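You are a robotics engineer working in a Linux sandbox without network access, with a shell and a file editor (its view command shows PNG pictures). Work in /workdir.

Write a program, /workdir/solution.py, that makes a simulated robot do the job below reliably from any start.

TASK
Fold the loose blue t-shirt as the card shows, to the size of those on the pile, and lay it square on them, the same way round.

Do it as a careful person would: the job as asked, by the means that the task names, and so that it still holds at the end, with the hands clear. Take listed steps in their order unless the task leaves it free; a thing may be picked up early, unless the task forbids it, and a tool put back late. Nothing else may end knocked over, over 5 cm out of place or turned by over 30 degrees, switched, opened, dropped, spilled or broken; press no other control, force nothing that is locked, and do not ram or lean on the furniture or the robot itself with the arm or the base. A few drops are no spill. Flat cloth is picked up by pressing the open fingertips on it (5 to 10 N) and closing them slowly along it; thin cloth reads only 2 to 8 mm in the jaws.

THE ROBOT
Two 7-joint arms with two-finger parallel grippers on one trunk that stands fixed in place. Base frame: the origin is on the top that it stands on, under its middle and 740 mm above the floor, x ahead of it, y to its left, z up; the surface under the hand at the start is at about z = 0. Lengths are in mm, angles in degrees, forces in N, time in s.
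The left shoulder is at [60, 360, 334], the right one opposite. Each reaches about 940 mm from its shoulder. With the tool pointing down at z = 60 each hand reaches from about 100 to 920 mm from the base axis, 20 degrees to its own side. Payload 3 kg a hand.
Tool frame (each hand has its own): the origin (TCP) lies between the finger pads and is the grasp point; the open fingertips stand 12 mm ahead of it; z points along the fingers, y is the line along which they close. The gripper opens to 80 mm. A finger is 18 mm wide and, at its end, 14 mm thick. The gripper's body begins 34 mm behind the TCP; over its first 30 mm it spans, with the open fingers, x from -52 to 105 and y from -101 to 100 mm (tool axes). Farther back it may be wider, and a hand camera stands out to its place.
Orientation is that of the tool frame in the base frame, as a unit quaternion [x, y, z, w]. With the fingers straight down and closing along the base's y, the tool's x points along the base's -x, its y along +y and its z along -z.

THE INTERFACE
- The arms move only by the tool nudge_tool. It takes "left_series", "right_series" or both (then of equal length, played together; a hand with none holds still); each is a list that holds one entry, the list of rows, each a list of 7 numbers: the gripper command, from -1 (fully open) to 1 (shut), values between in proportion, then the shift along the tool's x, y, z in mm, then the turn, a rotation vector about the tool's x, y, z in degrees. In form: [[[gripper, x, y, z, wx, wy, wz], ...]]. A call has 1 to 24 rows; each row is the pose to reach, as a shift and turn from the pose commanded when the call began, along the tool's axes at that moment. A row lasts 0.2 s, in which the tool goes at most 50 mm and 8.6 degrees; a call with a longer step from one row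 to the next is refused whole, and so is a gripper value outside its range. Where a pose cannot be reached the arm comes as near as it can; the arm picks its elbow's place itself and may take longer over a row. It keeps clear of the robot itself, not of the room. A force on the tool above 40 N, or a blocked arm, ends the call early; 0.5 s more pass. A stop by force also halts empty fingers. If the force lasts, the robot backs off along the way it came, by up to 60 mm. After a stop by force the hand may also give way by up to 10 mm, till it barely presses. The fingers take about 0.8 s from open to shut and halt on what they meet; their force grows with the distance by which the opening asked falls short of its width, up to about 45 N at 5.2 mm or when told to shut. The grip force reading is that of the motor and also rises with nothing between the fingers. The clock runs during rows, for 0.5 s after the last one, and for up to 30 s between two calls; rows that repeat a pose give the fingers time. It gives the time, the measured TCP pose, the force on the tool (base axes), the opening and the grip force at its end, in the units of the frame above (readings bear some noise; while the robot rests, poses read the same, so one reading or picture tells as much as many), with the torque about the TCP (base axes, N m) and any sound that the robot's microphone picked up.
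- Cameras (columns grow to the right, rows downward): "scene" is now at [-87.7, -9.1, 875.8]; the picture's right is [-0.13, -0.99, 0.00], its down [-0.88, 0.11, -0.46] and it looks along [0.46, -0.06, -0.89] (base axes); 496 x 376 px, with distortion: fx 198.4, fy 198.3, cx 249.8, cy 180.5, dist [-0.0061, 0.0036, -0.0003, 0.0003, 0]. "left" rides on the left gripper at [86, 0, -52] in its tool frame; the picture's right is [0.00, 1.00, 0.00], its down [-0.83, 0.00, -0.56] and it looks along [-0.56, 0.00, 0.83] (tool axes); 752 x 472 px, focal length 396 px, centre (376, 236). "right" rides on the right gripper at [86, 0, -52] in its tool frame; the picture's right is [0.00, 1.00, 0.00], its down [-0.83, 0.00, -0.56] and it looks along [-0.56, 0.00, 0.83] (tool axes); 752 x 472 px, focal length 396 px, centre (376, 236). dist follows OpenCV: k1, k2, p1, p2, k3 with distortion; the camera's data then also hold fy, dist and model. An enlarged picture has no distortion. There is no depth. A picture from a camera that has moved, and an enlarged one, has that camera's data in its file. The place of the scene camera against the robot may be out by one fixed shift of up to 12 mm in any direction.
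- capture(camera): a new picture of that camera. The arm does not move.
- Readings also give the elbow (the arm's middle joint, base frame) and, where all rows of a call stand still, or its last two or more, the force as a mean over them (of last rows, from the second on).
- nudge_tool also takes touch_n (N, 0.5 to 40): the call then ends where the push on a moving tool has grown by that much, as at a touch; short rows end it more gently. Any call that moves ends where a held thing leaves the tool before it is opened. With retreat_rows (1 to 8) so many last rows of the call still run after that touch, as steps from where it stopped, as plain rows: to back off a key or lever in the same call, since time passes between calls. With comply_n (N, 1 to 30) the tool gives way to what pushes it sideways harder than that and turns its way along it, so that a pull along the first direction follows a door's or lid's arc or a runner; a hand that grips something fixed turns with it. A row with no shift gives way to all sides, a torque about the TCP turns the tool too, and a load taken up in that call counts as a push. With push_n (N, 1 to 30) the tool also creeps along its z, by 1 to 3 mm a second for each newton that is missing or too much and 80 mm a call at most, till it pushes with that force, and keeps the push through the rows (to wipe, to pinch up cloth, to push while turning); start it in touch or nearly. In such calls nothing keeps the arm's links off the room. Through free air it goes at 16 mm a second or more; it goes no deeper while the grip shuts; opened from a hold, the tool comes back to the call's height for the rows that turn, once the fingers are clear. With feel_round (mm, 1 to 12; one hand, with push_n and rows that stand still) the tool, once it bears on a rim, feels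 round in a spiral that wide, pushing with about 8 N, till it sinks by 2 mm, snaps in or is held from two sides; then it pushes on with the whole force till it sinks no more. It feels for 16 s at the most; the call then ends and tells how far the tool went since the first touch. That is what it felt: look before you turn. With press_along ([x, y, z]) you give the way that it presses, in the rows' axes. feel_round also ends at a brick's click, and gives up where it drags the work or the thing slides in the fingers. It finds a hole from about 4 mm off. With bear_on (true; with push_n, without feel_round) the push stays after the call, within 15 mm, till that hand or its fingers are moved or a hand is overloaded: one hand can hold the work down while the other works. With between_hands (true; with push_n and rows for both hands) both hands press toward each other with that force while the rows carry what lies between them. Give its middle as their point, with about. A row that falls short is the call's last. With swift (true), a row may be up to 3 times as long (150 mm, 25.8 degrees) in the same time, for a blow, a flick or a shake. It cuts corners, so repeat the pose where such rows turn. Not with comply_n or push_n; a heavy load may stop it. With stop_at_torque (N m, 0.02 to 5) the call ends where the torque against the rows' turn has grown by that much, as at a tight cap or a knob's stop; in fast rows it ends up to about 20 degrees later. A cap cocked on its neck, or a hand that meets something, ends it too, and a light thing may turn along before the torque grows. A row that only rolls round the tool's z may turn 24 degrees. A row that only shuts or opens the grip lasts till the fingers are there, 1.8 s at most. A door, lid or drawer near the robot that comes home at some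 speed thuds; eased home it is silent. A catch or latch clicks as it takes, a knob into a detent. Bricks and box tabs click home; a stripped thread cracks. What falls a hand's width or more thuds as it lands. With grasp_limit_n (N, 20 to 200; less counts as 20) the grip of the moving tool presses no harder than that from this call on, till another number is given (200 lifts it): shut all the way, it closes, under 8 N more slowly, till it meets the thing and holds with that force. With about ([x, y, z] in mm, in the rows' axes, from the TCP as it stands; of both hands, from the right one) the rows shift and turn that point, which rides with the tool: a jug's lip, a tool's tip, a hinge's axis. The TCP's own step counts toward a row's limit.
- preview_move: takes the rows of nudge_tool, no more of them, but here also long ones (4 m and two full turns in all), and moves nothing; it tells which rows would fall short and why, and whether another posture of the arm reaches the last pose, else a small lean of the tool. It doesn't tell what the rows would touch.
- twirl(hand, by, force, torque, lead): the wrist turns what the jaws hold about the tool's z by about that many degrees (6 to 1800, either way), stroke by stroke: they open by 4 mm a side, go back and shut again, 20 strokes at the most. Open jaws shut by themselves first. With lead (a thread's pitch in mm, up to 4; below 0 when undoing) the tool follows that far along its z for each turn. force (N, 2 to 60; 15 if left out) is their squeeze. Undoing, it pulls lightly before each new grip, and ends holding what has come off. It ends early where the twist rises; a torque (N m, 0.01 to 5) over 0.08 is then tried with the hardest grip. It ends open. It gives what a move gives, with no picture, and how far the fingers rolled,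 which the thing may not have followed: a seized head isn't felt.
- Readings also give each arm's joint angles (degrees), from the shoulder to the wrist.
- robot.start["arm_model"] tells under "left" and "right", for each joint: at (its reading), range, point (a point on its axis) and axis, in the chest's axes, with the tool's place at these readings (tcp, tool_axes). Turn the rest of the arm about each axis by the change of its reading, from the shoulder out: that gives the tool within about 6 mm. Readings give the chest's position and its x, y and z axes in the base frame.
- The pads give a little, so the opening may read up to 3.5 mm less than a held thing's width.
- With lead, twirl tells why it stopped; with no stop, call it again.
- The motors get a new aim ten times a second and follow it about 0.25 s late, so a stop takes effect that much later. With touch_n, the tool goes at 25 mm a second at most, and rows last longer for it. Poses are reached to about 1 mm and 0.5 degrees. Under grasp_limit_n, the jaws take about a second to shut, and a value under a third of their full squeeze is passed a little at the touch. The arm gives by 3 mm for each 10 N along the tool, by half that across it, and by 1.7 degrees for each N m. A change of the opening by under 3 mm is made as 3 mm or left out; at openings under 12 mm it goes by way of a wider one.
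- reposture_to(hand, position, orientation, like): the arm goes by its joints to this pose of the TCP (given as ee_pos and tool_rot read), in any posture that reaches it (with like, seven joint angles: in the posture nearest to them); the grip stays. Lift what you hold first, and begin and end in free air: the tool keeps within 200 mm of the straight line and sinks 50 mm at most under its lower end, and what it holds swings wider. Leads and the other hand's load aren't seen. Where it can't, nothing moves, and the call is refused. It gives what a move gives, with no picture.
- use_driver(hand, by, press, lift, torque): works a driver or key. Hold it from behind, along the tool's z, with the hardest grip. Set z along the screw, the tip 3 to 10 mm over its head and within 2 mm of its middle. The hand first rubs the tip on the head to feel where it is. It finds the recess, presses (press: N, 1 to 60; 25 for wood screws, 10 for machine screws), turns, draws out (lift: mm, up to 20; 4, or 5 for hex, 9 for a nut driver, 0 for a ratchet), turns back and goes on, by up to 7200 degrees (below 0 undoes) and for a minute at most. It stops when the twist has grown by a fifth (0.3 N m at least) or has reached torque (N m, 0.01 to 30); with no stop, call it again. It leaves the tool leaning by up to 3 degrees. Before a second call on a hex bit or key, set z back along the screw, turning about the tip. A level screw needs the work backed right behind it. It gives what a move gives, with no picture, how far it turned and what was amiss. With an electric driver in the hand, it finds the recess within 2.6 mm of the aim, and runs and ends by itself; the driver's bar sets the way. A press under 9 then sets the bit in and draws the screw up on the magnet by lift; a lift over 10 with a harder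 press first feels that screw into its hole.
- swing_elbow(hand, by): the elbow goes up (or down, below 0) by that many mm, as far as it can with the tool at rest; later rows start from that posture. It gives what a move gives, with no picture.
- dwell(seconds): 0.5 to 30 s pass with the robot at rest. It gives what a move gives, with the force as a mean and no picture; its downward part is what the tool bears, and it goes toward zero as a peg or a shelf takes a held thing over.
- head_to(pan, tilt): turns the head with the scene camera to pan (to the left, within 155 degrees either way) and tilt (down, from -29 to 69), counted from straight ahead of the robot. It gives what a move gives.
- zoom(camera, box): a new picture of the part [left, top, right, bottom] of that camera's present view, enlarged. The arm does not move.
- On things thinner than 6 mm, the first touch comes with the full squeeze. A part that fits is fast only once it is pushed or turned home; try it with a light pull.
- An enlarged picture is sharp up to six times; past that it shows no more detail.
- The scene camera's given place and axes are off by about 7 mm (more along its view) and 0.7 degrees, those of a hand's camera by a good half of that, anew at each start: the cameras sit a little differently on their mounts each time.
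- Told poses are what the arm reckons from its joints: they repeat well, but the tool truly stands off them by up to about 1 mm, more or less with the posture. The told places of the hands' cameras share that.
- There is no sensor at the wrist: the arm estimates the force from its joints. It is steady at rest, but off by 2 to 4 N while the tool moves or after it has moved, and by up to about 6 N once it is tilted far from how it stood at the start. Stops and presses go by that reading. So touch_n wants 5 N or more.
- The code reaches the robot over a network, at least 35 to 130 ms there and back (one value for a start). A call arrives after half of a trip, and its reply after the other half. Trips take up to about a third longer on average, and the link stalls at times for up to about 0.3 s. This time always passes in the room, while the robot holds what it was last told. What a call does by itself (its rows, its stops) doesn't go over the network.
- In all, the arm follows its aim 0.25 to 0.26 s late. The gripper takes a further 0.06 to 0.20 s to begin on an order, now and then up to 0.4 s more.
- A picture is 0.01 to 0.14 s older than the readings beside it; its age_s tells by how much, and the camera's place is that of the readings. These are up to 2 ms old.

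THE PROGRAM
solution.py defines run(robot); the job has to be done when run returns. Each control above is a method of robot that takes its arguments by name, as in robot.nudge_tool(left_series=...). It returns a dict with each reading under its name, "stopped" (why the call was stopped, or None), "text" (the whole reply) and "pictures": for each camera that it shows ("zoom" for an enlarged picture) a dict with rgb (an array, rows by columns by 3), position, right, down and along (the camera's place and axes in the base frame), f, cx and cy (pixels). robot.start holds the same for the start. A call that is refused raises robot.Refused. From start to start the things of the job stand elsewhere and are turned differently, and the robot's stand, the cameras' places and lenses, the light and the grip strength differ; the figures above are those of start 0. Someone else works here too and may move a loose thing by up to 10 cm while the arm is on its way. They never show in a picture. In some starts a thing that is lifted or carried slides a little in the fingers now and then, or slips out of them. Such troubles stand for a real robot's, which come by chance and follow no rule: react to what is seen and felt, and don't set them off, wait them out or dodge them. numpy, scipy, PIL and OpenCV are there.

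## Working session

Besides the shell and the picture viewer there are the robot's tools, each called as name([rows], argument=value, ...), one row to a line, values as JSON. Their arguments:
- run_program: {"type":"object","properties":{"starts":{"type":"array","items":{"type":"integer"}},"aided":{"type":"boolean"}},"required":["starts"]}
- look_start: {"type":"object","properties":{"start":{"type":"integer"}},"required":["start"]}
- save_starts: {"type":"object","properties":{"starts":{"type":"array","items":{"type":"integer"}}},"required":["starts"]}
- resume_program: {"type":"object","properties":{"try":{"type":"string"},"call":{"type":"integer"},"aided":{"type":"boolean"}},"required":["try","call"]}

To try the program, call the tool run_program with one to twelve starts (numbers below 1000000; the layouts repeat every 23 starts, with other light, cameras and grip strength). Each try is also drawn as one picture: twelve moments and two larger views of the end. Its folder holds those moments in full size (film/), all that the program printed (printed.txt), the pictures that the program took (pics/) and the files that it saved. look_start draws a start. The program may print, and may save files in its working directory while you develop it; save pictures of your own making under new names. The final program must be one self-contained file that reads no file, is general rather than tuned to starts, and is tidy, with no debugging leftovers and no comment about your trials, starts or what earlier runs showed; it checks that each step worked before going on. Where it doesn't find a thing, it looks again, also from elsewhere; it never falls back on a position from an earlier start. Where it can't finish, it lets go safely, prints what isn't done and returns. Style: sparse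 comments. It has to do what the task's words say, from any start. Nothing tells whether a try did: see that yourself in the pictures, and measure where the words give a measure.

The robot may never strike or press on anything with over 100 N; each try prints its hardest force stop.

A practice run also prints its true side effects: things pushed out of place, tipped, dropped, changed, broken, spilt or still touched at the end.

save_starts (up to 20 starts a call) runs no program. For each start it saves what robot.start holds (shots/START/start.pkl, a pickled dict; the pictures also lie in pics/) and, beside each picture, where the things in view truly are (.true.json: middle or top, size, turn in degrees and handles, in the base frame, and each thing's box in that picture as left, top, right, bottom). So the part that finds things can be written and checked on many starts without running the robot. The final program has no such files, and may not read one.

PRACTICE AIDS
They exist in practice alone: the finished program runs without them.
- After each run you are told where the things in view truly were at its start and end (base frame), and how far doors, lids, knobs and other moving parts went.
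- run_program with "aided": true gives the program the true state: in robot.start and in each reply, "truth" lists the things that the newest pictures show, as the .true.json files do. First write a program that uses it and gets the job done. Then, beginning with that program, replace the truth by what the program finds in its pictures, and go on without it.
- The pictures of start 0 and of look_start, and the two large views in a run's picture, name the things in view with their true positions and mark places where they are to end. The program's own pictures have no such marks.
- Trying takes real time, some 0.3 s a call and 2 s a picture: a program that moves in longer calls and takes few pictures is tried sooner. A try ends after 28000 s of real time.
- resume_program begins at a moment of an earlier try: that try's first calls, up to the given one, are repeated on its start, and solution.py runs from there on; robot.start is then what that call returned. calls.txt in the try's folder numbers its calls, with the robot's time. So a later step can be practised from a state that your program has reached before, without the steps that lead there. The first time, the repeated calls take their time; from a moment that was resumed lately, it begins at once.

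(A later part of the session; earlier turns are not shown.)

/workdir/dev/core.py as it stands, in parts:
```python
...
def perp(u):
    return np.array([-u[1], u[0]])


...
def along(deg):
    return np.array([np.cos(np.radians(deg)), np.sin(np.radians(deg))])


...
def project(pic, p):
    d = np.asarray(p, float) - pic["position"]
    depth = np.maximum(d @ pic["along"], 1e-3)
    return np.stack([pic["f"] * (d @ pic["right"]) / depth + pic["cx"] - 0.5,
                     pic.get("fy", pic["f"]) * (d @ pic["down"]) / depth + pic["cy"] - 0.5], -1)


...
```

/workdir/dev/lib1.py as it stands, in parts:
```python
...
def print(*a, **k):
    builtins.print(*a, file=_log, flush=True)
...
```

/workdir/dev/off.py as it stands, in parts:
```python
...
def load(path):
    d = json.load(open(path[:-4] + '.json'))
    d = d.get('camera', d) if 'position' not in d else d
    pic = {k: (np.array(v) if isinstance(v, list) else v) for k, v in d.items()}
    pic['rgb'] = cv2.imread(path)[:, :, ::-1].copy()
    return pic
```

```bash
cd /workdir; cat dev/e28.py dev/e29.py dev/mock.py dev/sum.sh dev/rows.py dev/big.py dev/mk.sh; ls runs | tail -30; ls runs/045_start11; df -h . | tail -1
```

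```text
def pile_truth(j, tag):
    r = j.robot.capture(camera="right")
    log(tag, [(t["centre"], t["yaw"]) for t in r["truth"] if t["name"].startswith("folded") and t["centre"][2] > 45], j.arms.now["right_wrist_force"])
def run(robot):
    j = Job(robot); a = j.arms
    a.reposture("right", [330, -330, 300], ori(0, -10)); j.look("a", None)
    P = j.shape.points; (c, (w, l), ang) = cv2.minAreaRect(P.astype(np.float32)); hd = wrap(ang + 150, 90) - 150
    f = Frame(c, hd); lo, hi = box(j, f, "package"); log(f.origin, f.heading)
    pile = Frame((181, -579), 19); top = 62
    out = unit(f.down + f.side)
    s = Spot(j.shape.tip(f.table(hi), out), out, out, inset=20, opening=44, thick=6)
    j.take({"right": s}, {"right": {f.heading + 45 + 90: 0}}, -24)
    p = a.pos("right")[:2]; goal = pile.table([-107 + 14, -122 + 14]); log(p, goal)
    mid = goal - 300 * along(pile.heading - 180 + 42)
    way = [(at(p, 40),), (at(p + out * 15, top + 60),)] + [(at(mid + (goal - mid) * t, top + z),) for t, z in ((0.25, 85), (0.5, 95), (0.75, 85), (0.92, 50))] + [(at(goal, top + 28),)]
    for part in (way[:3], way[3:4], way[4:5], way[5:]):
        j.go({"right": part}, step=30); pile_truth(j, a.pos("right"))
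    j.let_go(["right"], comb=out * 10); pile_truth(j, "free")
    j.go({"right": (at(a.pos("right"), 300),)})
    scan(j, "right", pile.origin + [20, 0], "pile", 62, zc=330); pile_truth(j, "end")
def run(robot):
    j = Job(robot); a = j.arms
    j.go({h: (at(a.pos(h), 430),) for h in HANDS})
    j.go({"left": ([350, 70, 620], (0, -27, 0)), "right": ([270, -400, 500], (0, -5, 0))}, rest=2)
    out = {"over": robot.capture(camera="left"), "card": robot.capture(camera="right")}
    for k, y in enumerate((-540, -660)):
        j.go({"right": ([190, y, 480], (0, -27, 0))}, rest=2); out[f"pile{k}"] = robot.capture(camera="right")
    pickle.dump({k: (list(v["pictures"].values())[0], v["truth"]) for k, v in out.items()}, open("survey.pkl", "wb"))
"""usage: mock.py startK world... ; world = png (crop 50:560 top view) | pkl | m:png (mirrored) | flat | strip | half | pack"""
import sys, os, pickle, shutil, runpy, numpy as np, cv2
from scipy.spatial.transform import Rotation as Rot
os.chdir('/workdir'); G = runpy.run_path('solution.py'); MAP, top_view, map_px, Frame, HALF = (G[k] for k in ('MAP', 'top_view', 'map_px', 'Frame', 'HALF'))
K = int(sys.argv[1]); S = pickle.load(open(f'runs/041_start{K}/survey.pkl', 'rb')); START = pickle.load(open(f'shots/{K}/start.pkl', 'rb'))
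wall = G['find_wall'](S['over'][0])
def poly(im, P, c=(25, 62, 120)): cv2.fillPoly(im, [np.round(map_px(np.array(P, float)) * 8).astype(np.int32)], c, cv2.LINE_AA, 3); return im
def empty():
    im = np.zeros((470, 820, 3), np.uint8); im[:] = (150, 120, 80); im[MAP[..., 0] > wall] = 150; return im
def world(n):
    f = Frame((wall - 535, 5), 1.5); full = np.vstack([HALF, HALF[::-1] * [-1, 1]])
    if n == 'flat': return poly(empty(), f.table(full))
    if n in ('half', 'halfr'): return poly(empty(), f.table(np.c_[np.clip(full[:, 0], *((-999, 104) if n == 'half' else (-104, 999))), full[:, 1]]))
    if n == 'strip': return poly(empty(), f.table(np.c_[np.clip(full[:, 0], -104, 104), full[:, 1]]))
    if n == 'pack': return poly(empty(), f.table([(104, 236), (104, 472), (-104, 472), (-104, 236)]))
    if n.endswith('pkl'): return top_view(pickle.load(open(n, 'rb'))['pic'])
    im = empty(); a = cv2.imread(n.split(':')[-1])[:, :, ::-1]; im[:a.shape[0], 50:50 + a.shape[1]] = a
    return np.roll(im[:, ::-1], -119 - 105, 1).copy() if n.startswith('m:') else im
W = [top_view(S['over'][0])] + [world(n) for n in sys.argv[2:]]
class Robot:
    class Refused(Exception): pass
    def __init__(s):
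        s.start = START; s.r = {k: v for k, v in START.items() if k != 'pictures'}; s.i = 0; s.n = 0; s.r['stopped'] = None; s.g = dict(left=-1, right=-1)
    def nudge_tool(s, touch_n=None, **k):
        rel = False; s.r['stopped'] = None
        for h in s.g:
            if h + '_series' not in k: continue
            rows = np.array(k[h + '_series'][0]); assert len(rows) <= 24; d = np.diff(np.vstack([np.zeros(7), rows]), axis=0)
            assert np.linalg.norm(d[:, 1:4], axis=1).max() <= 50, 'step'
            R = Rot.from_rotvec(np.vstack([np.zeros(3), rows[:, 4:]]), degrees=True); assert np.degrees((R[:-1].inv() * R[1:]).magnitude()).max() <= 8.6, 'turn'
            assert np.abs(rows[:, 0]).max() <= 1
            q = Rot.from_quat(s.r[h + '_tool_rot']); p = s.r[h + '_ee_pos'] + q.apply(rows[-1, 1:4])
            if touch_n and p[1] < -400 and p[2] < 74 and rows[-1, 0] > 0.5: p[2] = 74; s.r['stopped'] = 'touch: as much as was asked'
            s.r[h + '_ee_pos'] = p.round(1).tolist(); s.r[h + '_tool_rot'] = (q * R[-1]).as_quat().tolist()
            rel |= s.g[h] == 1 and rows[-1, 0] < 1; s.g[h] = rows[-1, 0]; s.r[h + '_grip_width'] = max(3, (1 - s.g[h]) * 40)
        s.i += rel; s.r['t'] = round(s.r['t'] + .2 * len(rows) + .6, 1); return dict(s.r)
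    def reposture_to(s, hand, position, orientation, like=None):
        s.r[hand + '_ee_pos'] = position; s.r[hand + '_tool_rot'] = orientation; return dict(s.r)
    def dwell(s, seconds): return dict(s.r)
    def capture(s, camera):
        s.n += 1; q = Rot.from_quat(s.r[camera + '_tool_rot'])
        if s.n == 2: return dict(pictures={camera: S['card'][0]})
        pic = dict(position=s.r[camera + '_ee_pos'] + q.apply([86, 0, -52]), right=q.apply([0, 1, 0]), down=q.apply([-.829, 0, -.559]), along=q.apply([-.559, 0, .829]), f=396, cx=376, cy=236)
        w = W[min(s.i, len(W) - 1)]; z = 3
        if s.g['left'] == 1 and s.g['right'] < 1:
            p = np.array(s.r['left_ee_pos'][:2]); f = Frame(p, G['heading']([270, -110] - p)); w = poly(empty(), f.table([(0, 0), (90, 400), (0, 540), (-90, 400)]))
        if pic['position'][1] < -430 and s.g[camera] < 1: w = top_view(S['pile0'][0], 54); z = 54
        v, u = np.indices((472, 752)); d = pic['along'] + ((u - 375.5) / 396)[..., None] * pic['right'] + ((v - 235.5) / 396)[..., None] * pic['down']
        P = pic['position'] + d * ((z - pic['position'][2]) / np.minimum(d[..., 2], -1e-3))[..., None]
        pic['rgb'] = cv2.remap(w, map_px(P[..., :2]).astype(np.float32), None, cv2.INTER_LINEAR); return dict(pictures={camera: pic})
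shutil.rmtree('tmp/mock', ignore_errors=True); os.makedirs('tmp/mock'); os.chdir('tmp/mock')
G['run'](Robot())
#!/bin/bash
# usage: sum.sh NNN [pattern]
for d in $(ls -d /workdir/runs/$1_start* | sort -V); do echo "== $(basename $d)"; grep -E "${2:-STATE|TROUBLE|STOP|CRASH|Error|FLAT|GAVE|tight|reposture}" $d/log.txt | cut -c1-${3:-150}; done
# usage: rows.py width pattern dir... ; one row for each dir
import sys, cv2, glob, os, re, numpy as np
w=int(sys.argv[1]); rows=[]
for d in sys.argv[3:]:
    fs=[f for f in sorted(glob.glob(d+'/v*.png')) if re.search(sys.argv[2],os.path.basename(f))][:1600//w]
    ims=[]
    for f in fs:
        im=cv2.imread(f); im=im[10:360,60:480] if im.shape[1]==510 else im
        im=cv2.resize(im,(w,int(w*350/420)),interpolation=cv2.INTER_AREA); cv2.putText(im,d.split('start')[-1]+' '+os.path.basename(f)[1:-4],(2,12),0,0.4,(0,255,255),1); ims.append(im)
    if ims: rows.append(np.hstack(ims))
W=max(r.shape[1] for r in rows)
if os.path.exists('/workdir/tmp/m.png'): os.remove('/workdir/tmp/m.png')
cv2.imwrite('/workdir/tmp/m.png',np.vstack([np.pad(r,((0,0),(0,W-r.shape[1]),(0,0))) for r in rows]))
# usage: big.py cols x0 x1 y0 y1 scale z pkl... ; rectified crops with more contrast
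import sys; exec(open('/workdir/dev/off.py').read()); import pickle, os
cols=int(sys.argv[1]); x0,x1,y0,y1,sc,z=map(float,sys.argv[2:8]); ims=[]
for f in sys.argv[8:]:
    d=pickle.load(open(f,'rb')); X,Y=np.meshgrid(np.arange(x1,x0,-1/sc),np.arange(y1,y0,-1/sc),indexing='ij')
    im=cv2.remap(d['pic']['rgb'],project(d['pic'],np.dstack([X,Y,X*0+z])).astype(np.float32),None,cv2.INTER_CUBIC)[:,:,::-1].astype(np.float32)
    b=warmth(im[:,:,::-1])<-0.3; m=np.median(im[...,0][b]) if b.any() else 100; g=(im[...,0]/m)[...,None]**1.6
    im=np.where(b[...,None],im*g*170/m,im).clip(0,255).astype(np.uint8)
    for t in d['truth'] or []:
        if t['name']=='blue t-shirt':
            for p,s in zip(t['own_corners']+[t['neck']],['H1','H2','S1','S2','N']):
                q=(int((y1-p[1])*sc),int((x1-p[0])*sc)); cv2.circle(im,q,2,(0,255,0),-1); cv2.putText(im,f'{s} {p[2]:.0f}',q,0,0.35,(0,255,0),1)
    cv2.putText(im,f.split('start')[-1][:-4],(2,12),0,0.45,(0,255,255),1); ims.append(im)
ims+=[ims[0]*0]*(-len(ims)%cols)
if os.path.exists('/workdir/tmp/m.png'): os.remove('/workdir/tmp/m.png')
cv2.imwrite('/workdir/tmp/m.png',np.vstack([np.hstack(ims[i:i+cols]) for i in range(0,len(ims),cols)]))
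#!/bin/bash
cd /workdir; cat dev/core.py dev/fit.py dev/room.py dev/see.py dev/tow.py dev/dbg.py dev/job.py dev/spread.py dev/fold.py "$@" > solution.py; python -m py_compile solution.py && echo ok
042_start5
042_start6
042_start7
042_start8
042_start9
043_start0
043_start1
043_start10
043_start11
043_start2
043_start3
043_start4
043_start5
043_start6
043_start7
043_start8
043_start9
044_start4
045_start11
045_start12
045_start13
045_start14
045_start15
045_start16
045_start17
045_start18
045_start19
045_start2
045_start20
045_start21
calls.txt
film
film.png
k01_s0.pkl
k02_rope.pkl
k03_s1.pkl
k04_s2.pkl
k05_s3.pkl
k06_s4.pkl
log.txt
pics
printed.txt
solution.py
trace.txt
v01_s0.png
v02_rope.png
v03_s1.png
v04_s2.png
v05_s3.png
v06_s4.png
/dev/vda        252G  2.7G   79G   4% /
```

```bash
cd /workdir; python dev/rows.py 260 . runs/045_start11 runs/045_start14 runs/045_start16 runs/045_start12 runs/045_start2; dev/sum.sh 045 | head -90
```

```text
== 045_start2
5.1 STATE 0 area 0.21 up True hem None sleeves False
  reposture right
53.7 STATE 1 area 0.6 up True hem None sleeves False
96.8 STATE 2 area 0.68 up False hem None sleeves True
102.4 STOP stopped in row 2 (right hand): the force on the tool passed its limit at 40 N (the readings are from after the stop); th
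102.4 TROUBLE a move fell short
107.1 STATE 3 area 0.68 up False hem None sleeves True
150.3 STATE 4 area 0.86 up True hem 181.31 sleeves False
GAVE UP the shirt does not come to lie flat
== 045_start11
5.8 STATE 0 area 0.2 up True hem None sleeves False
49.7 STATE 1 area 0.87 up True hem 177.33 sleeves False
82.1 STATE 2 area 0.9 up False hem -0.63 sleeves False
117.7 STATE 3 area 0.89 up False hem -0.37 sleeves True
124.5 STOP stopped in row 2 (right hand): the force on the tool passed its limit at 40 N (the readings are from after the stop); th
124.5 TROUBLE a move fell short
129.8 STATE 4 area 0.89 up False hem -0.53 sleeves True
GAVE UP the shirt does not come to lie flat
== 045_start12
5.7 STATE 0 area 0.21 up True hem None sleeves False
48.0 STATE 1 area 0.58 up False hem None sleeves False
  reposture right
97.2 STATE 2 area 0.72 up False hem None sleeves True
  reposture left
123.7 STATE 3 area 0.76 up False hem 180.28 sleeves False
170.4 STATE 4 area 0.59 up True hem None sleeves True
176.3 STOP stopped in row 2 (right hand): the force on the tool passed its limit at 40 N (the readings are from after the stop); th
176.3 TROUBLE a move fell short
GAVE UP the shirt does not come to lie flat
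== 045_start13
5.8 STATE 0 area 0.21 up True hem None sleeves False
52.5 STATE 1 area 0.77 up False hem None sleeves True
78.4 STATE 2 area 0.77 up False hem 180.95 sleeves False
  reposture right
124.3 STATE 3 area 0.62 up False hem None sleeves True
129.9 STOP stopped in row 2 (right hand): the force on the tool passed its limit at 40 N (the readings are from after the stop); th
129.9 TROUBLE a move fell short
134.6 STATE 4 area 0.62 up False hem None sleeves True
GAVE UP the shirt does not come to lie flat
== 045_start14
5.6 STATE 0 area 0.2 up True hem None sleeves False
  tight right [565.0, -172.5, 130.0] [0.0, 36.0, 0.0] -12.15
  tight right [675.0, -172.5, 24.0] [0.0, 30.0, 0.0] -35.85
  reposture right
56.2 STATE 1 area 0.63 up False hem None sleeves True
63.2 STOP stopped in row 2 (left hand): the force on the tool passed its limit at 40 N (the readings are from after the stop); the
  tight right [565.0, -172.5, 130.0] [0.0, 36.0, 0.0] -12.15
  tight right [675.0, -172.5, 24.0] [0.0, 30.0, 0.0] -35.85
  reposture right
89.5 STATE 2 area 0.76 up True hem 182.04 sleeves False
  tight right [542.0, -160.9, 130.0] [0.0, 18.0, 0.0] 0.42
  tight right [652.0, -160.9, 24.0] [0.0, 30.0, 0.0] -19.74
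114.2 STATE 3 area 0.89 up False hem 1.96 sleeves False
114.2 TROUBLE the cloth is out of reach
118.3 STATE 4 area 0.89 up False hem 1.93 sleeves False
  tight right [565.0, -172.5, 130.0] [0.0, 36.0, 0.0] -12.15
  tight right [675.0, -172.5, 24.0] [0.0, 30.0, 0.0] -35.85
GAVE UP the shirt does not come to lie flat
== 045_start15
5.9 STATE 0 area 0.21 up True hem None sleeves False
11.1 TROUBLE a move fell short
  reposture left
  reposture right
17.8 STATE 1 area 0.21 up True hem None sleeves False
21.7 TROUBLE a move fell short
26.7 STATE 2 area 0.21 up True hem None sleeves False
73.8 STATE 3 area 0.5 up False hem None sleeves False
121.3 STATE 4 area 0.69 up False hem None sleeves False
127.5 STOP stopped in row 2 (left hand): the force on the tool passed its limit at 40 N (the readings are from after the stop); the
127.5 TROUBLE a move fell short
GAVE UP the shirt does not come to lie flat
== 045_start16
5.2 STATE 0 area 0.2 up True hem None sleeves False
53.7 STATE 1 area 0.77 up True hem 183.79 sleeves True
83.6 STATE 2 area 0.91 up False hem -1.5 sleeves False
118.8 STATE 3 area 0.9 up False hem 0.07 sleeves False
167.0 STATE 4 area 0.51 up True hem None sleeves False
GAVE UP the shirt does not come to lie flat
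== 045_start17
  reposture left
9.9 STATE 0 area 0.2 up True hem None sleeves False
62.0 STATE 1 area 0.7 up False hem None sleeves True
87.6 STATE 2 area 0.71 up False hem 179.65 sleeves False
  reposture right
133.4 STATE 3 area 0.69 up False hem None sleeves False
178.3 STATE 4 area 0.28 up False hem None sleeves False
GAVE UP the shirt does not come to lie flat
== 045_start18
5.7 STATE 0 area 0.21 up True hem None sleeves False
```

View /workdir/tmp/m.png

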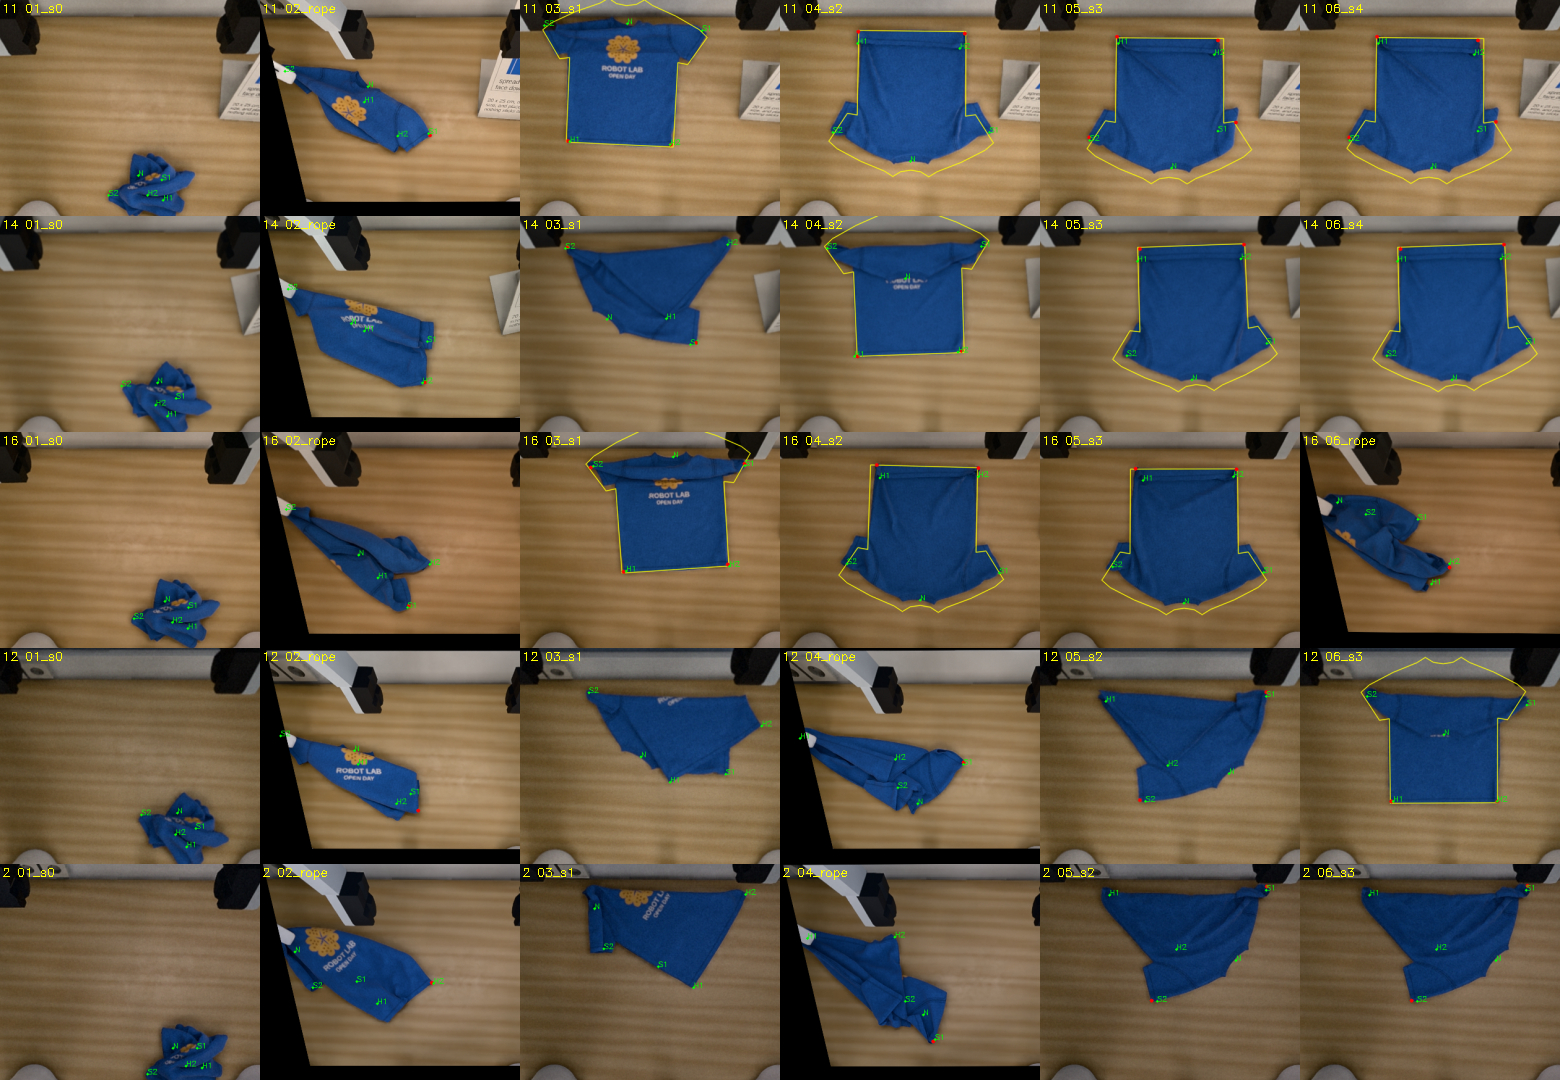

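```bash
cd /workdir; for d in 045_start11 045_start14 045_start16 043_start0 043_start3 043_start4; do echo == $d; grep -E "truth|HEM|pinch|fine|take|span|STATE" runs/$d/log.txt | grep -B2 -A9 -m1 "^HEM" | cut -c1-220; done
```

```text
== 045_start11
49.7 STATE 1 area 0.87 up True hem 177.33 sleeves False
   truth [[322, 319, 5], [313, -5, 9], [682, -109, 1], [698, 402, 17], [703, 134, 2]] open 0.84 top 42.0
HEM [[311.3, -6.9], [323.2, 326.3]]
  take left [338.2, 313.7] [-2.0, -12.0, 0.0] 17.5
  take right [327.3, 4.5] [-2.0, 0.0, 0.0] 56.0
  fine left [0.0, 2.0] [0.1, -1.4]
  fine right [6.0, 2.0] [11.8, 4.1]
  pinch 65.0 {'left': ([337.0, 312.6, 16.3], 3.1, 2.0), 'right': ([339.4, 10.3, 15.2], 4.1, 5.7)}
  span 310.06
82.1 STATE 2 area 0.9 up False hem -0.63 sleeves False
   truth [[639, 230, 17], [623, -99, 10], [351, -195, 13], [351, 310, 7], [258, 60, 2]] open 0.86 top 29.0
HEM [[678.8, 228.3], [671.6, -117.0]]
== 045_start14
89.5 STATE 2 area 0.76 up True hem 182.04 sleeves False
   truth [[326, 240, 2], [340, -94, 8], [682, -170, 16], [677, 329, 11], [578, 77, 6]] open 0.73 top 30.0
HEM [[343.1, -106.3], [326.3, 229.9]]
  take left [342.3, 218.7] [2.9, -6.0, 0.0] 26.06
  take right [358.2, -93.5] [2.9, 0.0, 0.0] 56.0
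  fine left [0.0, 8.0] [1.8, 7.8]
  fine right [0.0, 6.0] [-4.9, 4.4]
  pinch 97.7 {'left': ([344.0, 227.8, 15.5], 3.5, 4.3), 'right': ([354.1, -87.9, 14.8], 3.5, 6.0)}
  span 321.78
114.2 STATE 3 area 0.89 up False hem 1.96 sleeves False
   truth [[634, 166, 17], [642, -169, 17], [367, -252, 1], [328, 200, 26], [250, -10, 2]] open 0.84 top 32.0
HEM [[673.9, 157.4], [687.7, -177.9]]
== 045_start16
53.7 STATE 1 area 0.77 up True hem 183.79 sleeves True
   truth [[330, 138, 2], [346, -195, 13], [671, -246, 10], [670, 245, 8], [700, -14, 2]] open 0.74 top 38.0
HEM [[351.9, -189.4], [328.3, 145.9]]
  take left [344.6, 135.0] [4.0, 0.0, 0.0] 53.83
  take right [366.6, -176.3] [4.0, 0.0, 0.0] 48.44
  fine left [0.0, -2.0] [4.8, -3.1]
  fine right [-4.0, -6.0] [-4.2, -3.8]
  pinch 67.0 {'left': ([349.5, 130.9, 14.6], 2.6, 6.4), 'right': ([364.4, -178.9, 14.7], 4.1, 6.4)}
  span 318.24
83.6 STATE 2 area 0.91 up False hem -1.5 sleeves False
   truth [[631, 158, 21], [637, -159, 31], [325, -227, 6], [354, 265, 4], [236, 28, 3]] open 0.87 top 39.0
HEM [[674.7, 169.0], [664.9, -160.3]]
== 043_start0
71.4 STATE 2 area 0.79 fit 0.35 head -0.15 up False hem True shoulders True
   truth [[566, 178, 2], [557, -160, 9], [319, -234, 11], [288, 229, 2], [200, 5, 2]] open 0.75 top 48.0
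HEM [[569.9, 181.9], [569.8, -155.8]]
  take left [554.3, 169.9] [-0.0, 0.0, 0.0] 56.0
  take right [554.3, -143.8] [-0.0, 0.0, 0.0] 56.0
  fine left [10.0, 0.0] [11.6, -1.7]
  fine right [2.0, -4.0] [3.0, -3.0]
  pinch 79.8 {'left': ([566.5, 166.9, 15.0], 3.0, 4.3), 'right': ([557.9, -145.3, 14.6], 2.3, 4.9)}
  span 321.12
101.0 STATE 3 area 1.03 fit 0.71 head 1.91 up False hem True shoulders True
   truth [[612, 169, 2], [628, -165, 10], [252, -257, 13], [237, 248, 14], [152, 3, 2]] open 0.97 top 20.0
== 043_start3
88.6 STATE 2 area 0.81 fit 0.33 head 0.19 up False hem True shoulders True
   truth [[560, 174, 2], [571, -164, 3], [314, -254, 6], [303, 245, 12], [197, -4, 2]] open 0.77 top 33.0
HEM [[565.8, 167.8], [570.2, -163.4]]
  take left [550.3, 155.6] [0.8, 0.0, 0.0] 56.0
  take right [554.5, -151.6] [0.8, 0.0, 0.0] 56.0
  fine left [4.0, 2.0] [5.6, 0.3]
  fine right [8.0, 2.0] [9.1, 7.0]
  pinch 101.6 {'left': ([557.0, 155.0, 15.5], 5.5, 6.5), 'right': ([564.0, -143.4, 15.1], 3.3, 1.9)}
  span 306.59
122.8 STATE 3 area 0.99 fit 0.65 head -1.6 up False hem True shoulders True
   truth [[620, 157, 3], [614, -168, 2], [239, -241, 9], [260, 177, 1], [153, 21, 2]] open 0.94 top 23.0
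HEM [[618.5, 154.9], [619.8, -169.9]]
== 043_start4
107.5 STATE 3 area 0.92 fit 0.54 head 2.49 up False hem True shoulders True
   truth [[621, 163, 2], [608, -160, 9], [312, -245, 3], [310, 235, 11], [209, -3, 2]] open 0.85 top 28.0
HEM [[626.4, 173.1], [624.9, -154.8]]
  take left [611.1, 161.2] [-0.2, 0.0, 0.0] 56.0
  take right [609.1, -142.7] [-0.2, 0.0, 0.0] 56.0
  fine left [0.0, -2.0] [-1.5, -2.3]
  fine right [2.0, 4.0] [0.4, 4.4]
  pinch 116.5 {'left': ([609.8, 160.0, 16.0], 3.1, 0.9), 'right': ([610.4, -138.9, 14.9], 3.8, 5.4)}
  span 303.25
138.4 STATE 4 area 1.01 fit 0.53 head 0.96 up False hem True shoulders True
   truth [[681, 156, 2], [671, -168, 2], [312, -247, 21], [316, 153, 1], [216, -14, 2]] open 0.94 top 29.0
HEM [[691.8, 161.9], [689.7, -163.7]]
```

```bash
cd /workdir; cat runs/045_start11/calls.txt | cut -c1-120 | sed -n 1,70p; ls runs/045_start11/pics | head -50; ls runs/045_start11/film
```

```text
1 1.4 s nudge_tool
2 4.0 s nudge_tool
3 4.0 s capture
4 4.2 s capture
5 5.8 s nudge_tool
6 5.9 s capture
7 10.4 s nudge_tool
8 10.5 s capture
9 11.5 s nudge_tool
10 13.3 s nudge_tool
11 14.6 s nudge_tool
12 16.0 s nudge_tool
13 17.3 s nudge_tool
14 21.1 s nudge_tool
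15 25.6 s nudge_tool
16 28.0 s nudge_tool
17 28.1 s capture
18 30.7 s nudge_tool
19 30.8 s capture
20 31.9 s nudge_tool
21 33.3 s nudge_tool
22 34.7 s nudge_tool
23 35.8 s nudge_tool
24 39.5 s nudge_tool
25 44.1 s nudge_tool
26 45.5 s nudge_tool
27 49.7 s nudge_tool
28 49.7 s capture
29 54.4 s nudge_tool
30 54.5 s capture
31 54.7 s capture
32 55.8 s nudge_tool
33 57.5 s nudge_tool
34 58.5 s nudge_tool
35 59.3 s nudge_tool
36 65.0 s nudge_tool
37 66.1 s nudge_tool
38 68.9 s nudge_tool
39 71.6 s nudge_tool
40 76.4 s nudge_tool
41 78.1 s nudge_tool
42 82.1 s nudge_tool
43 82.1 s capture
44 86.7 s nudge_tool
45 86.8 s capture
46 86.9 s capture
47 88.0 s nudge_tool
48 89.4 s nudge_tool
49 95.2 s nudge_tool
50 96.6 s nudge_tool
51 100.8 s nudge_tool
52 104.6 s nudge_tool
53 107.2 s nudge_tool
54 112.1 s nudge_tool
55 113.7 s nudge_tool
56 117.7 s nudge_tool
57 117.7 s capture
58 122.8 s nudge_tool
59 122.8 s capture
60 123.0 s capture
61 124.5 s nudge_tool
62 125.6 s nudge_tool
63 129.8 s nudge_tool
64 129.8 s capture
65 134.3 s nudge_tool
66 134.3 s capture
67 134.5 s capture
68 135.5 s nudge_tool
69 137.0 s nudge_tool
70 138.9 s nudge_tool
000_left.json
000_left.png
000_right.json
000_right.png
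000_scene.json
000_scene.png
003_left.json
003_left.png
004_right.json
004_right.png
007_left.json
007_left.png
009_left.json
009_left.png
021_right.json
021_right.png
024_right.json
024_right.png
036_left.json
036_left.png
038_left.json
038_left.png
039_right.json
039_right.png
055_left.json
055_left.png
058_left.json
058_left.png
059_right.json
059_right.png
074_left.json
074_left.png
077_left.json
077_left.png
078_right.json
078_right.png
083_left.json
083_left.png
085_left.json
085_left.png
086_right.json
086_right.png
00_0s.png
01_12s.png
02_26s.png
03_36s.png
04_50s.png
05_65s.png
06_87s.png
07_101s.png
08_114s.png
09_130s.png
10_148s.png
11_157s.png
```

```bash
cd /workdir; cat dev/off.py; grep -n capture runs/043_start0/calls.txt | head -20; ls runs/043_start0/pics | tr '\n' ' '; cat runs/043_start0/pics/038_left.json | head -40
```

```text
import json, sys, glob
exec(open("/workdir/dev/core.py").read()); exec(open("/workdir/dev/fit.py").read()); exec(open("/workdir/dev/room.py").read())
def load(path):
    d = json.load(open(path[:-4] + '.json'))
    d = d.get('camera', d) if 'position' not in d else d
    pic = {k: (np.array(v) if isinstance(v, list) else v) for k, v in d.items()}
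    pic['rgb'] = cv2.imread(path)[:, :, ::-1].copy()
    return pic
3:3 3.6 s capture
4:4 3.7 s capture
6:6 5.4 s capture
8:8 9.6 s capture
16:16 25.4 s capture
18:18 27.9 s capture
26:26 46.7 s capture
28:28 52.1 s capture
29:29 52.3 s capture
37:37 71.5 s capture
39:39 75.8 s capture
40:40 75.9 s capture
50:50 101.1 s capture
000_left.json 000_left.png 000_right.json 000_right.png 000_scene.json 000_scene.png 003_left.json 003_left.png 004_right.json 004_right.png 007_left.json 007_left.png 009_left.json 009_left.png 020_right.json 020_right.png 022_right.json 022_right.png 034_left.json 034_left.png 037_left.json 037_left.png 038_right.json 038_right.png 048_left.json 048_left.png 051_left.json 051_left.png 052_right.json 052_right.png 066_left.json 066_left.png cat: runs/043_start0/pics/038_left.json: No such file or directory
```

```bash
cd /workdir; cat > tmp/t20.py <<'E'
exec(open('/workdir/dev/off.py').read())
items=[('043_start0/pics/051_left',(566,178,2),(566.5,166.9)),('043_start0/pics/052_right',(557,-160,9),(557.9,-145.3)),('045_start11/pics/038_left',(322,319,5),(337,312.6)),('045_start11/pics/039_right',(313,-5,9),(339.4,10.3)),
('045_start11/pics/058_left',(639,230,17),(0,0)),('045_start11/pics/059_right',(623,-99,10),(0,0))]
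ims=[]
for f,t,g in items:
    p=load('runs/'+f+'.png'); im=(p['rgb'][:,:,::-1].astype(np.float32)*1.6).clip(0,255).astype(np.uint8).copy()
    u=project(p,t); cv2.circle(im,tuple(int(v) for v in u),3,(0,255,0),-1)
    u=project(p,(*g,2)); cv2.circle(im,tuple(int(v) for v in u),3,(0,0,255),-1)
    ims.append(im[60:400,120:640])
cv2.imwrite('tmp/m.png',np.vstack([np.hstack([ims[0],ims[2],ims[4]]),np.hstack([ims[1],ims[3],ims[5]])]))
E
python tmp/t20.py
```

```text
(no output)
```

View /workdir/tmp/m.png

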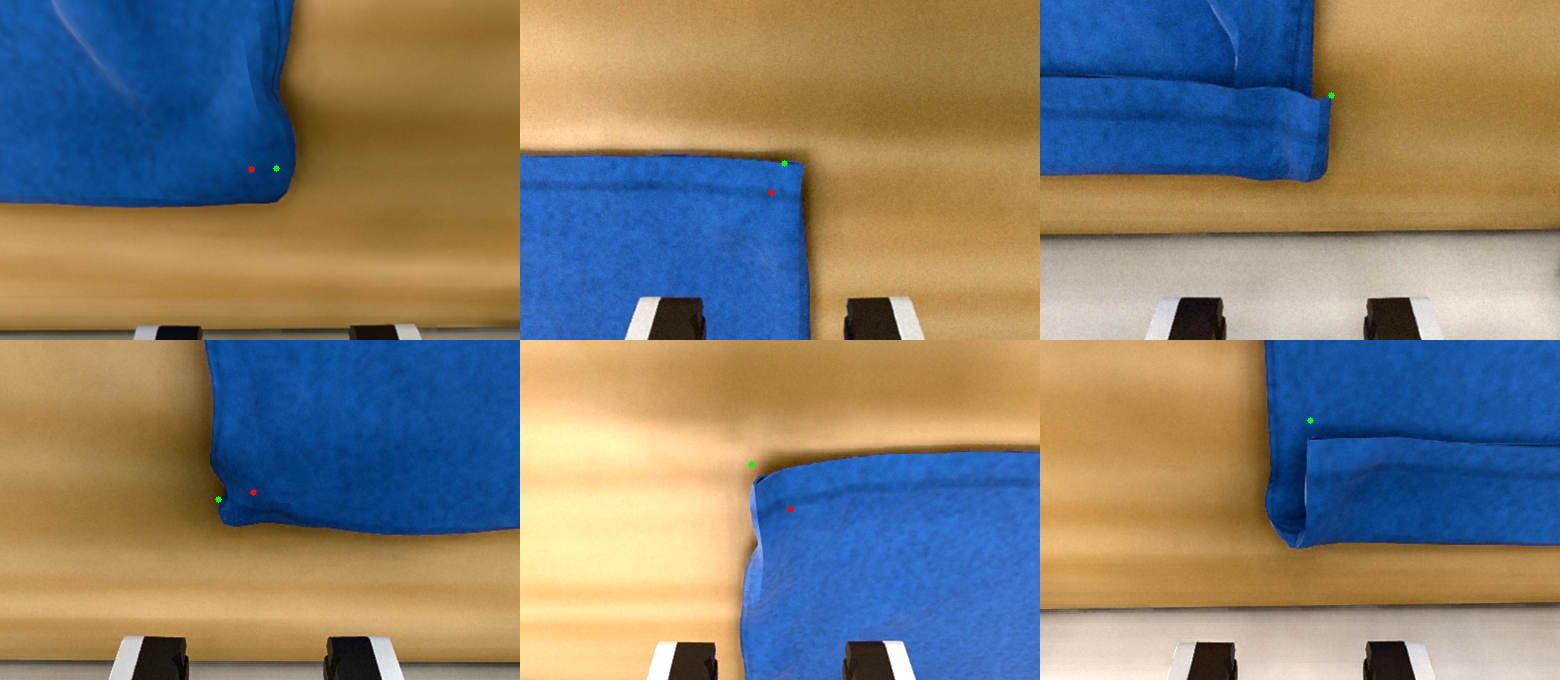

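```bash
cd /workdir
python - <<'E'
import pickle,json,glob,numpy as np
s=pickle.load(open('shots/0/start.pkl','rb'))
for h in ('left','right'): print(h,[j['range'] for j in s['arm_model'][h]['joints']] if 'joints' in s['arm_model'][h] else s['arm_model'][h].keys())
f=glob.glob('shots/0/pics/*scene.true.json')[0]; d=json.load(open(f)); 
for t in (d if isinstance(d,list) else d.get('things',d)): print({k:v for k,v in t.items() if k!='box'})
E
ls shots; grep room runs/04[35]_start*/log.txt
```

```text
left dict_keys(['at', 'range', 'point', 'axis', 'slides', 'tcp', 'tool_axes'])
right dict_keys(['at', 'range', 'point', 'axis', 'slides', 'tcp', 'tool_axes'])
{'name': 'blue t-shirt', 'centre': [185.0, -132.0, 26.0], 'corners': [[173.0, -265.0, 30.0], [303.0, -113.0, 3.0], [192.0, 18.0, 8.0], [57.0, -147.0, 5.0]], 'top_z': 80.0, 'own_corners': [[127.0, -147.0, 6.0], [159.0, -104.0, 2.0], [190.0, -166.0, 1.0], [203.0, 13.0, 7.0]], 'lies_open': 0.21, 'neck': [229.0, -99.0, 2.0]}
{'name': 'folding card', 'centre': [467.0, -567.0, 133.0], 'size': [420.0, 193.0, 265.0], 'yaw': -100.0, 'tilt': 0, 'foot_top_z': [0.0, 265.0]}
{'name': 'folded blue t-shirt', 'centre': [20.0, -588.0, 10.0], 'size': [215.0, 244.0, 21.0], 'yaw': -93.0, 'tilt': 0, 'foot_top_z': [-2.0, 22.0]}
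0
1
10
11
12
13
14
15
16
17
18
19
2
20
21
22
23
24
3
4
5
6
7
8
9
runs/043_start0/log.txt:room 682.0 [416.2, -341.7] -10.33
runs/043_start1/log.txt:room 720.0 [515.1, -421.3] -13.83
runs/043_start10/log.txt:room 732.0 [514.3, -471.3] -1.65
runs/043_start11/log.txt:room 730.0 [406.9, -218.4] -3.93
runs/043_start2/log.txt:room 734.0 [449.3, -494.3] 5.37
runs/043_start3/log.txt:room 678.0 [445.0, -499.9] -5.85
runs/043_start4/log.txt:room 738.0 [459.1, -347.6] -10.88
runs/043_start5/log.txt:room 728.0 [370.7, -482.2] 9.37
runs/043_start6/log.txt:room 728.0 [396.2, -326.2] -4.32
runs/043_start7/log.txt:room 730.0 [296.7, -425.6] 17.81
runs/043_start8/log.txt:room 738.0 [530.9, -241.8] -10.23
runs/043_start9/log.txt:room 680.0 [457.7, -315.8] -15.54
runs/045_start11/log.txt:room 730.0 [407.0, -218.3] -4.13
runs/045_start12/log.txt:room 680.0 [413.1, -466.3] -20.28
runs/045_start13/log.txt:room 738.0 [435.4, -452.2] -8.09
runs/045_start14/log.txt:room 730.0 [396.4, -292.5] 11.85
runs/045_start15/log.txt:room 676.0 [406.1, -468.4] -16.65
runs/045_start16/log.txt:room 730.0 [434.8, -368.1] -4.69
runs/045_start17/log.txt:room 720.0 [440.0, -429.5] 10.98
runs/045_start18/log.txt:room 686.0 [462.1, -310.2] -9.03
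runs/045_start19/log.txt:room 728.0 [502.9, -312.0] -4.9
runs/045_start2/log.txt:room 734.0 [449.1, -494.2] 5.43
runs/045_start20/log.txt:room 730.0 [467.8, -373.3] -16.7
runs/045_start21/log.txt:room 728.0 [444.6, -303.2] 9.28
```

```bash
cd /workdir; cat > tmp/lay.py <<'E'
import pickle,json,glob,numpy as np
exec(open('/workdir/dev/off.py').read())
s=pickle.load(open('shots/0/start.pkl','rb'))
print(s['arm_model']['left']['range'],s['arm_model']['right']['range'])
W={0:682,1:720,10:732,11:730,2:734,3:678,4:738,5:728,6:728,7:730,8:738,9:680,12:680,13:738,14:730,15:676,16:730,17:720,18:686,19:728,20:730,21:728,22:730}
L={}
for k in range(23):
    T={}
    for f in glob.glob(f'shots/{k}/pics/*.true.json'):
        d=json.load(open(f))
        for t in (d if isinstance(d,list) else d.get('things',d)): T[t['name'],t['centre'][2] if 'folded' in t['name'] else 0]=t
    c=T['folding card',0]; hd=c['yaw']+90; o=np.array(c['centre'][:2])-96.5*along(hd)+210*perp(along(hd))
    P=[t for (n,z),t in T.items() if 'folded' in n]; P=max(P,key=lambda t:t['centre'][2]) if P else None
    L[k]=dict(wall=W[k],card=(o,hd),pile=(P['centre'][:2],P['yaw']+90) if P else None)
    print(k,W[k],o.round(),hd,'far',(o+193*along(hd)).round(),L[k]['pile'])
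pickle.dump(L,open('tmp/layouts.pkl','wb'))
E
python tmp/lay.py
```

```text
[[-164.0, 164.0], [-99.0, 99.0], [-164.0, 164.0], [6.0, 174.0], [-164.0, 164.0], [-33.0, 179.0], [-209.0, 119.0]] [[-164.0, 164.0], [-99.0, 99.0], [-164.0, 164.0], [6.0, 174.0], [-164.0, 164.0], [-33.0, 179.0], [-209.0, 119.0]]
0 682 [ 408. -343.] -10.0 far [ 599. -377.] ([20.0, -588.0], -3.0)
1 720 [ 514. -427.] -14.0 far [ 701. -474.] ([181.0, -579.0], 19.0)
2 734 [ 447. -498.] 5.0 far [ 639. -481.] ([196.0, -602.0], -25.0)
3 678 [ 443. -505.] -6.0 far [ 635. -525.] None
4 738 [ 455. -353.] -11.0 far [ 645. -390.] ([178.0, -621.0], 4.0)
5 728 [ 376. -481.] 9.0 far [ 566. -450.] ([164.0, -570.0], 18.0)
6 728 [ 403. -328.] -5.0 far [ 595. -345.] ([186.0, -565.0], -7.0)
7 730 [ 301. -426.] 18.0 far [ 485. -366.] ([102.0, -571.0], 14.0)
8 738 [ 521. -252.] -11.0 far [ 711. -289.] ([156.0, -581.0], -21.0)
9 680 [ 456. -323.] -14.0 far [ 643. -370.] None
10 732 [ 509. -474.] -2.0 far [ 702. -480.] ([262.0, -539.0], 15.0)
11 730 [ 396. -225.] -4.0 far [ 589. -238.] ([121.0, -580.0], -13.0)
12 680 [ 409. -468.] -20.0 far [ 591. -534.] ([52.0, -650.0], -19.0)
13 738 [ 422. -451.] -8.0 far [ 613. -477.] None
14 730 [ 392. -297.] 12.0 far [ 581. -257.] ([185.0, -584.0], 13.0)
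15 676 [ 409. -471.] -17.0 far [ 594. -527.] ([104.0, -620.0], 9.0)
16 730 [ 435. -373.] -5.0 far [ 627. -390.] ([110.0, -585.0], 2.0)
17 720 [ 431. -423.] 11.0 far [ 621. -386.] ([145.0, -617.0], -7.0)
18 686 [ 462. -313.] -9.0 far [ 652. -344.] ([63.0, -584.0], 4.0)
19 728 [ 494. -320.] -5.0 far [ 686. -337.] ([155.0, -707.0], 19.0)
20 730 [ 464. -379.] -16.0 far [ 650. -432.] ([167.0, -591.0], -3.0)
21 728 [ 441. -306.] 9.0 far [ 631. -275.] ([159.0, -588.0], -18.0)
22 730 [ 519. -503.] -1.0 far [ 712. -507.] ([258.0, -662.0], 9.0)
```

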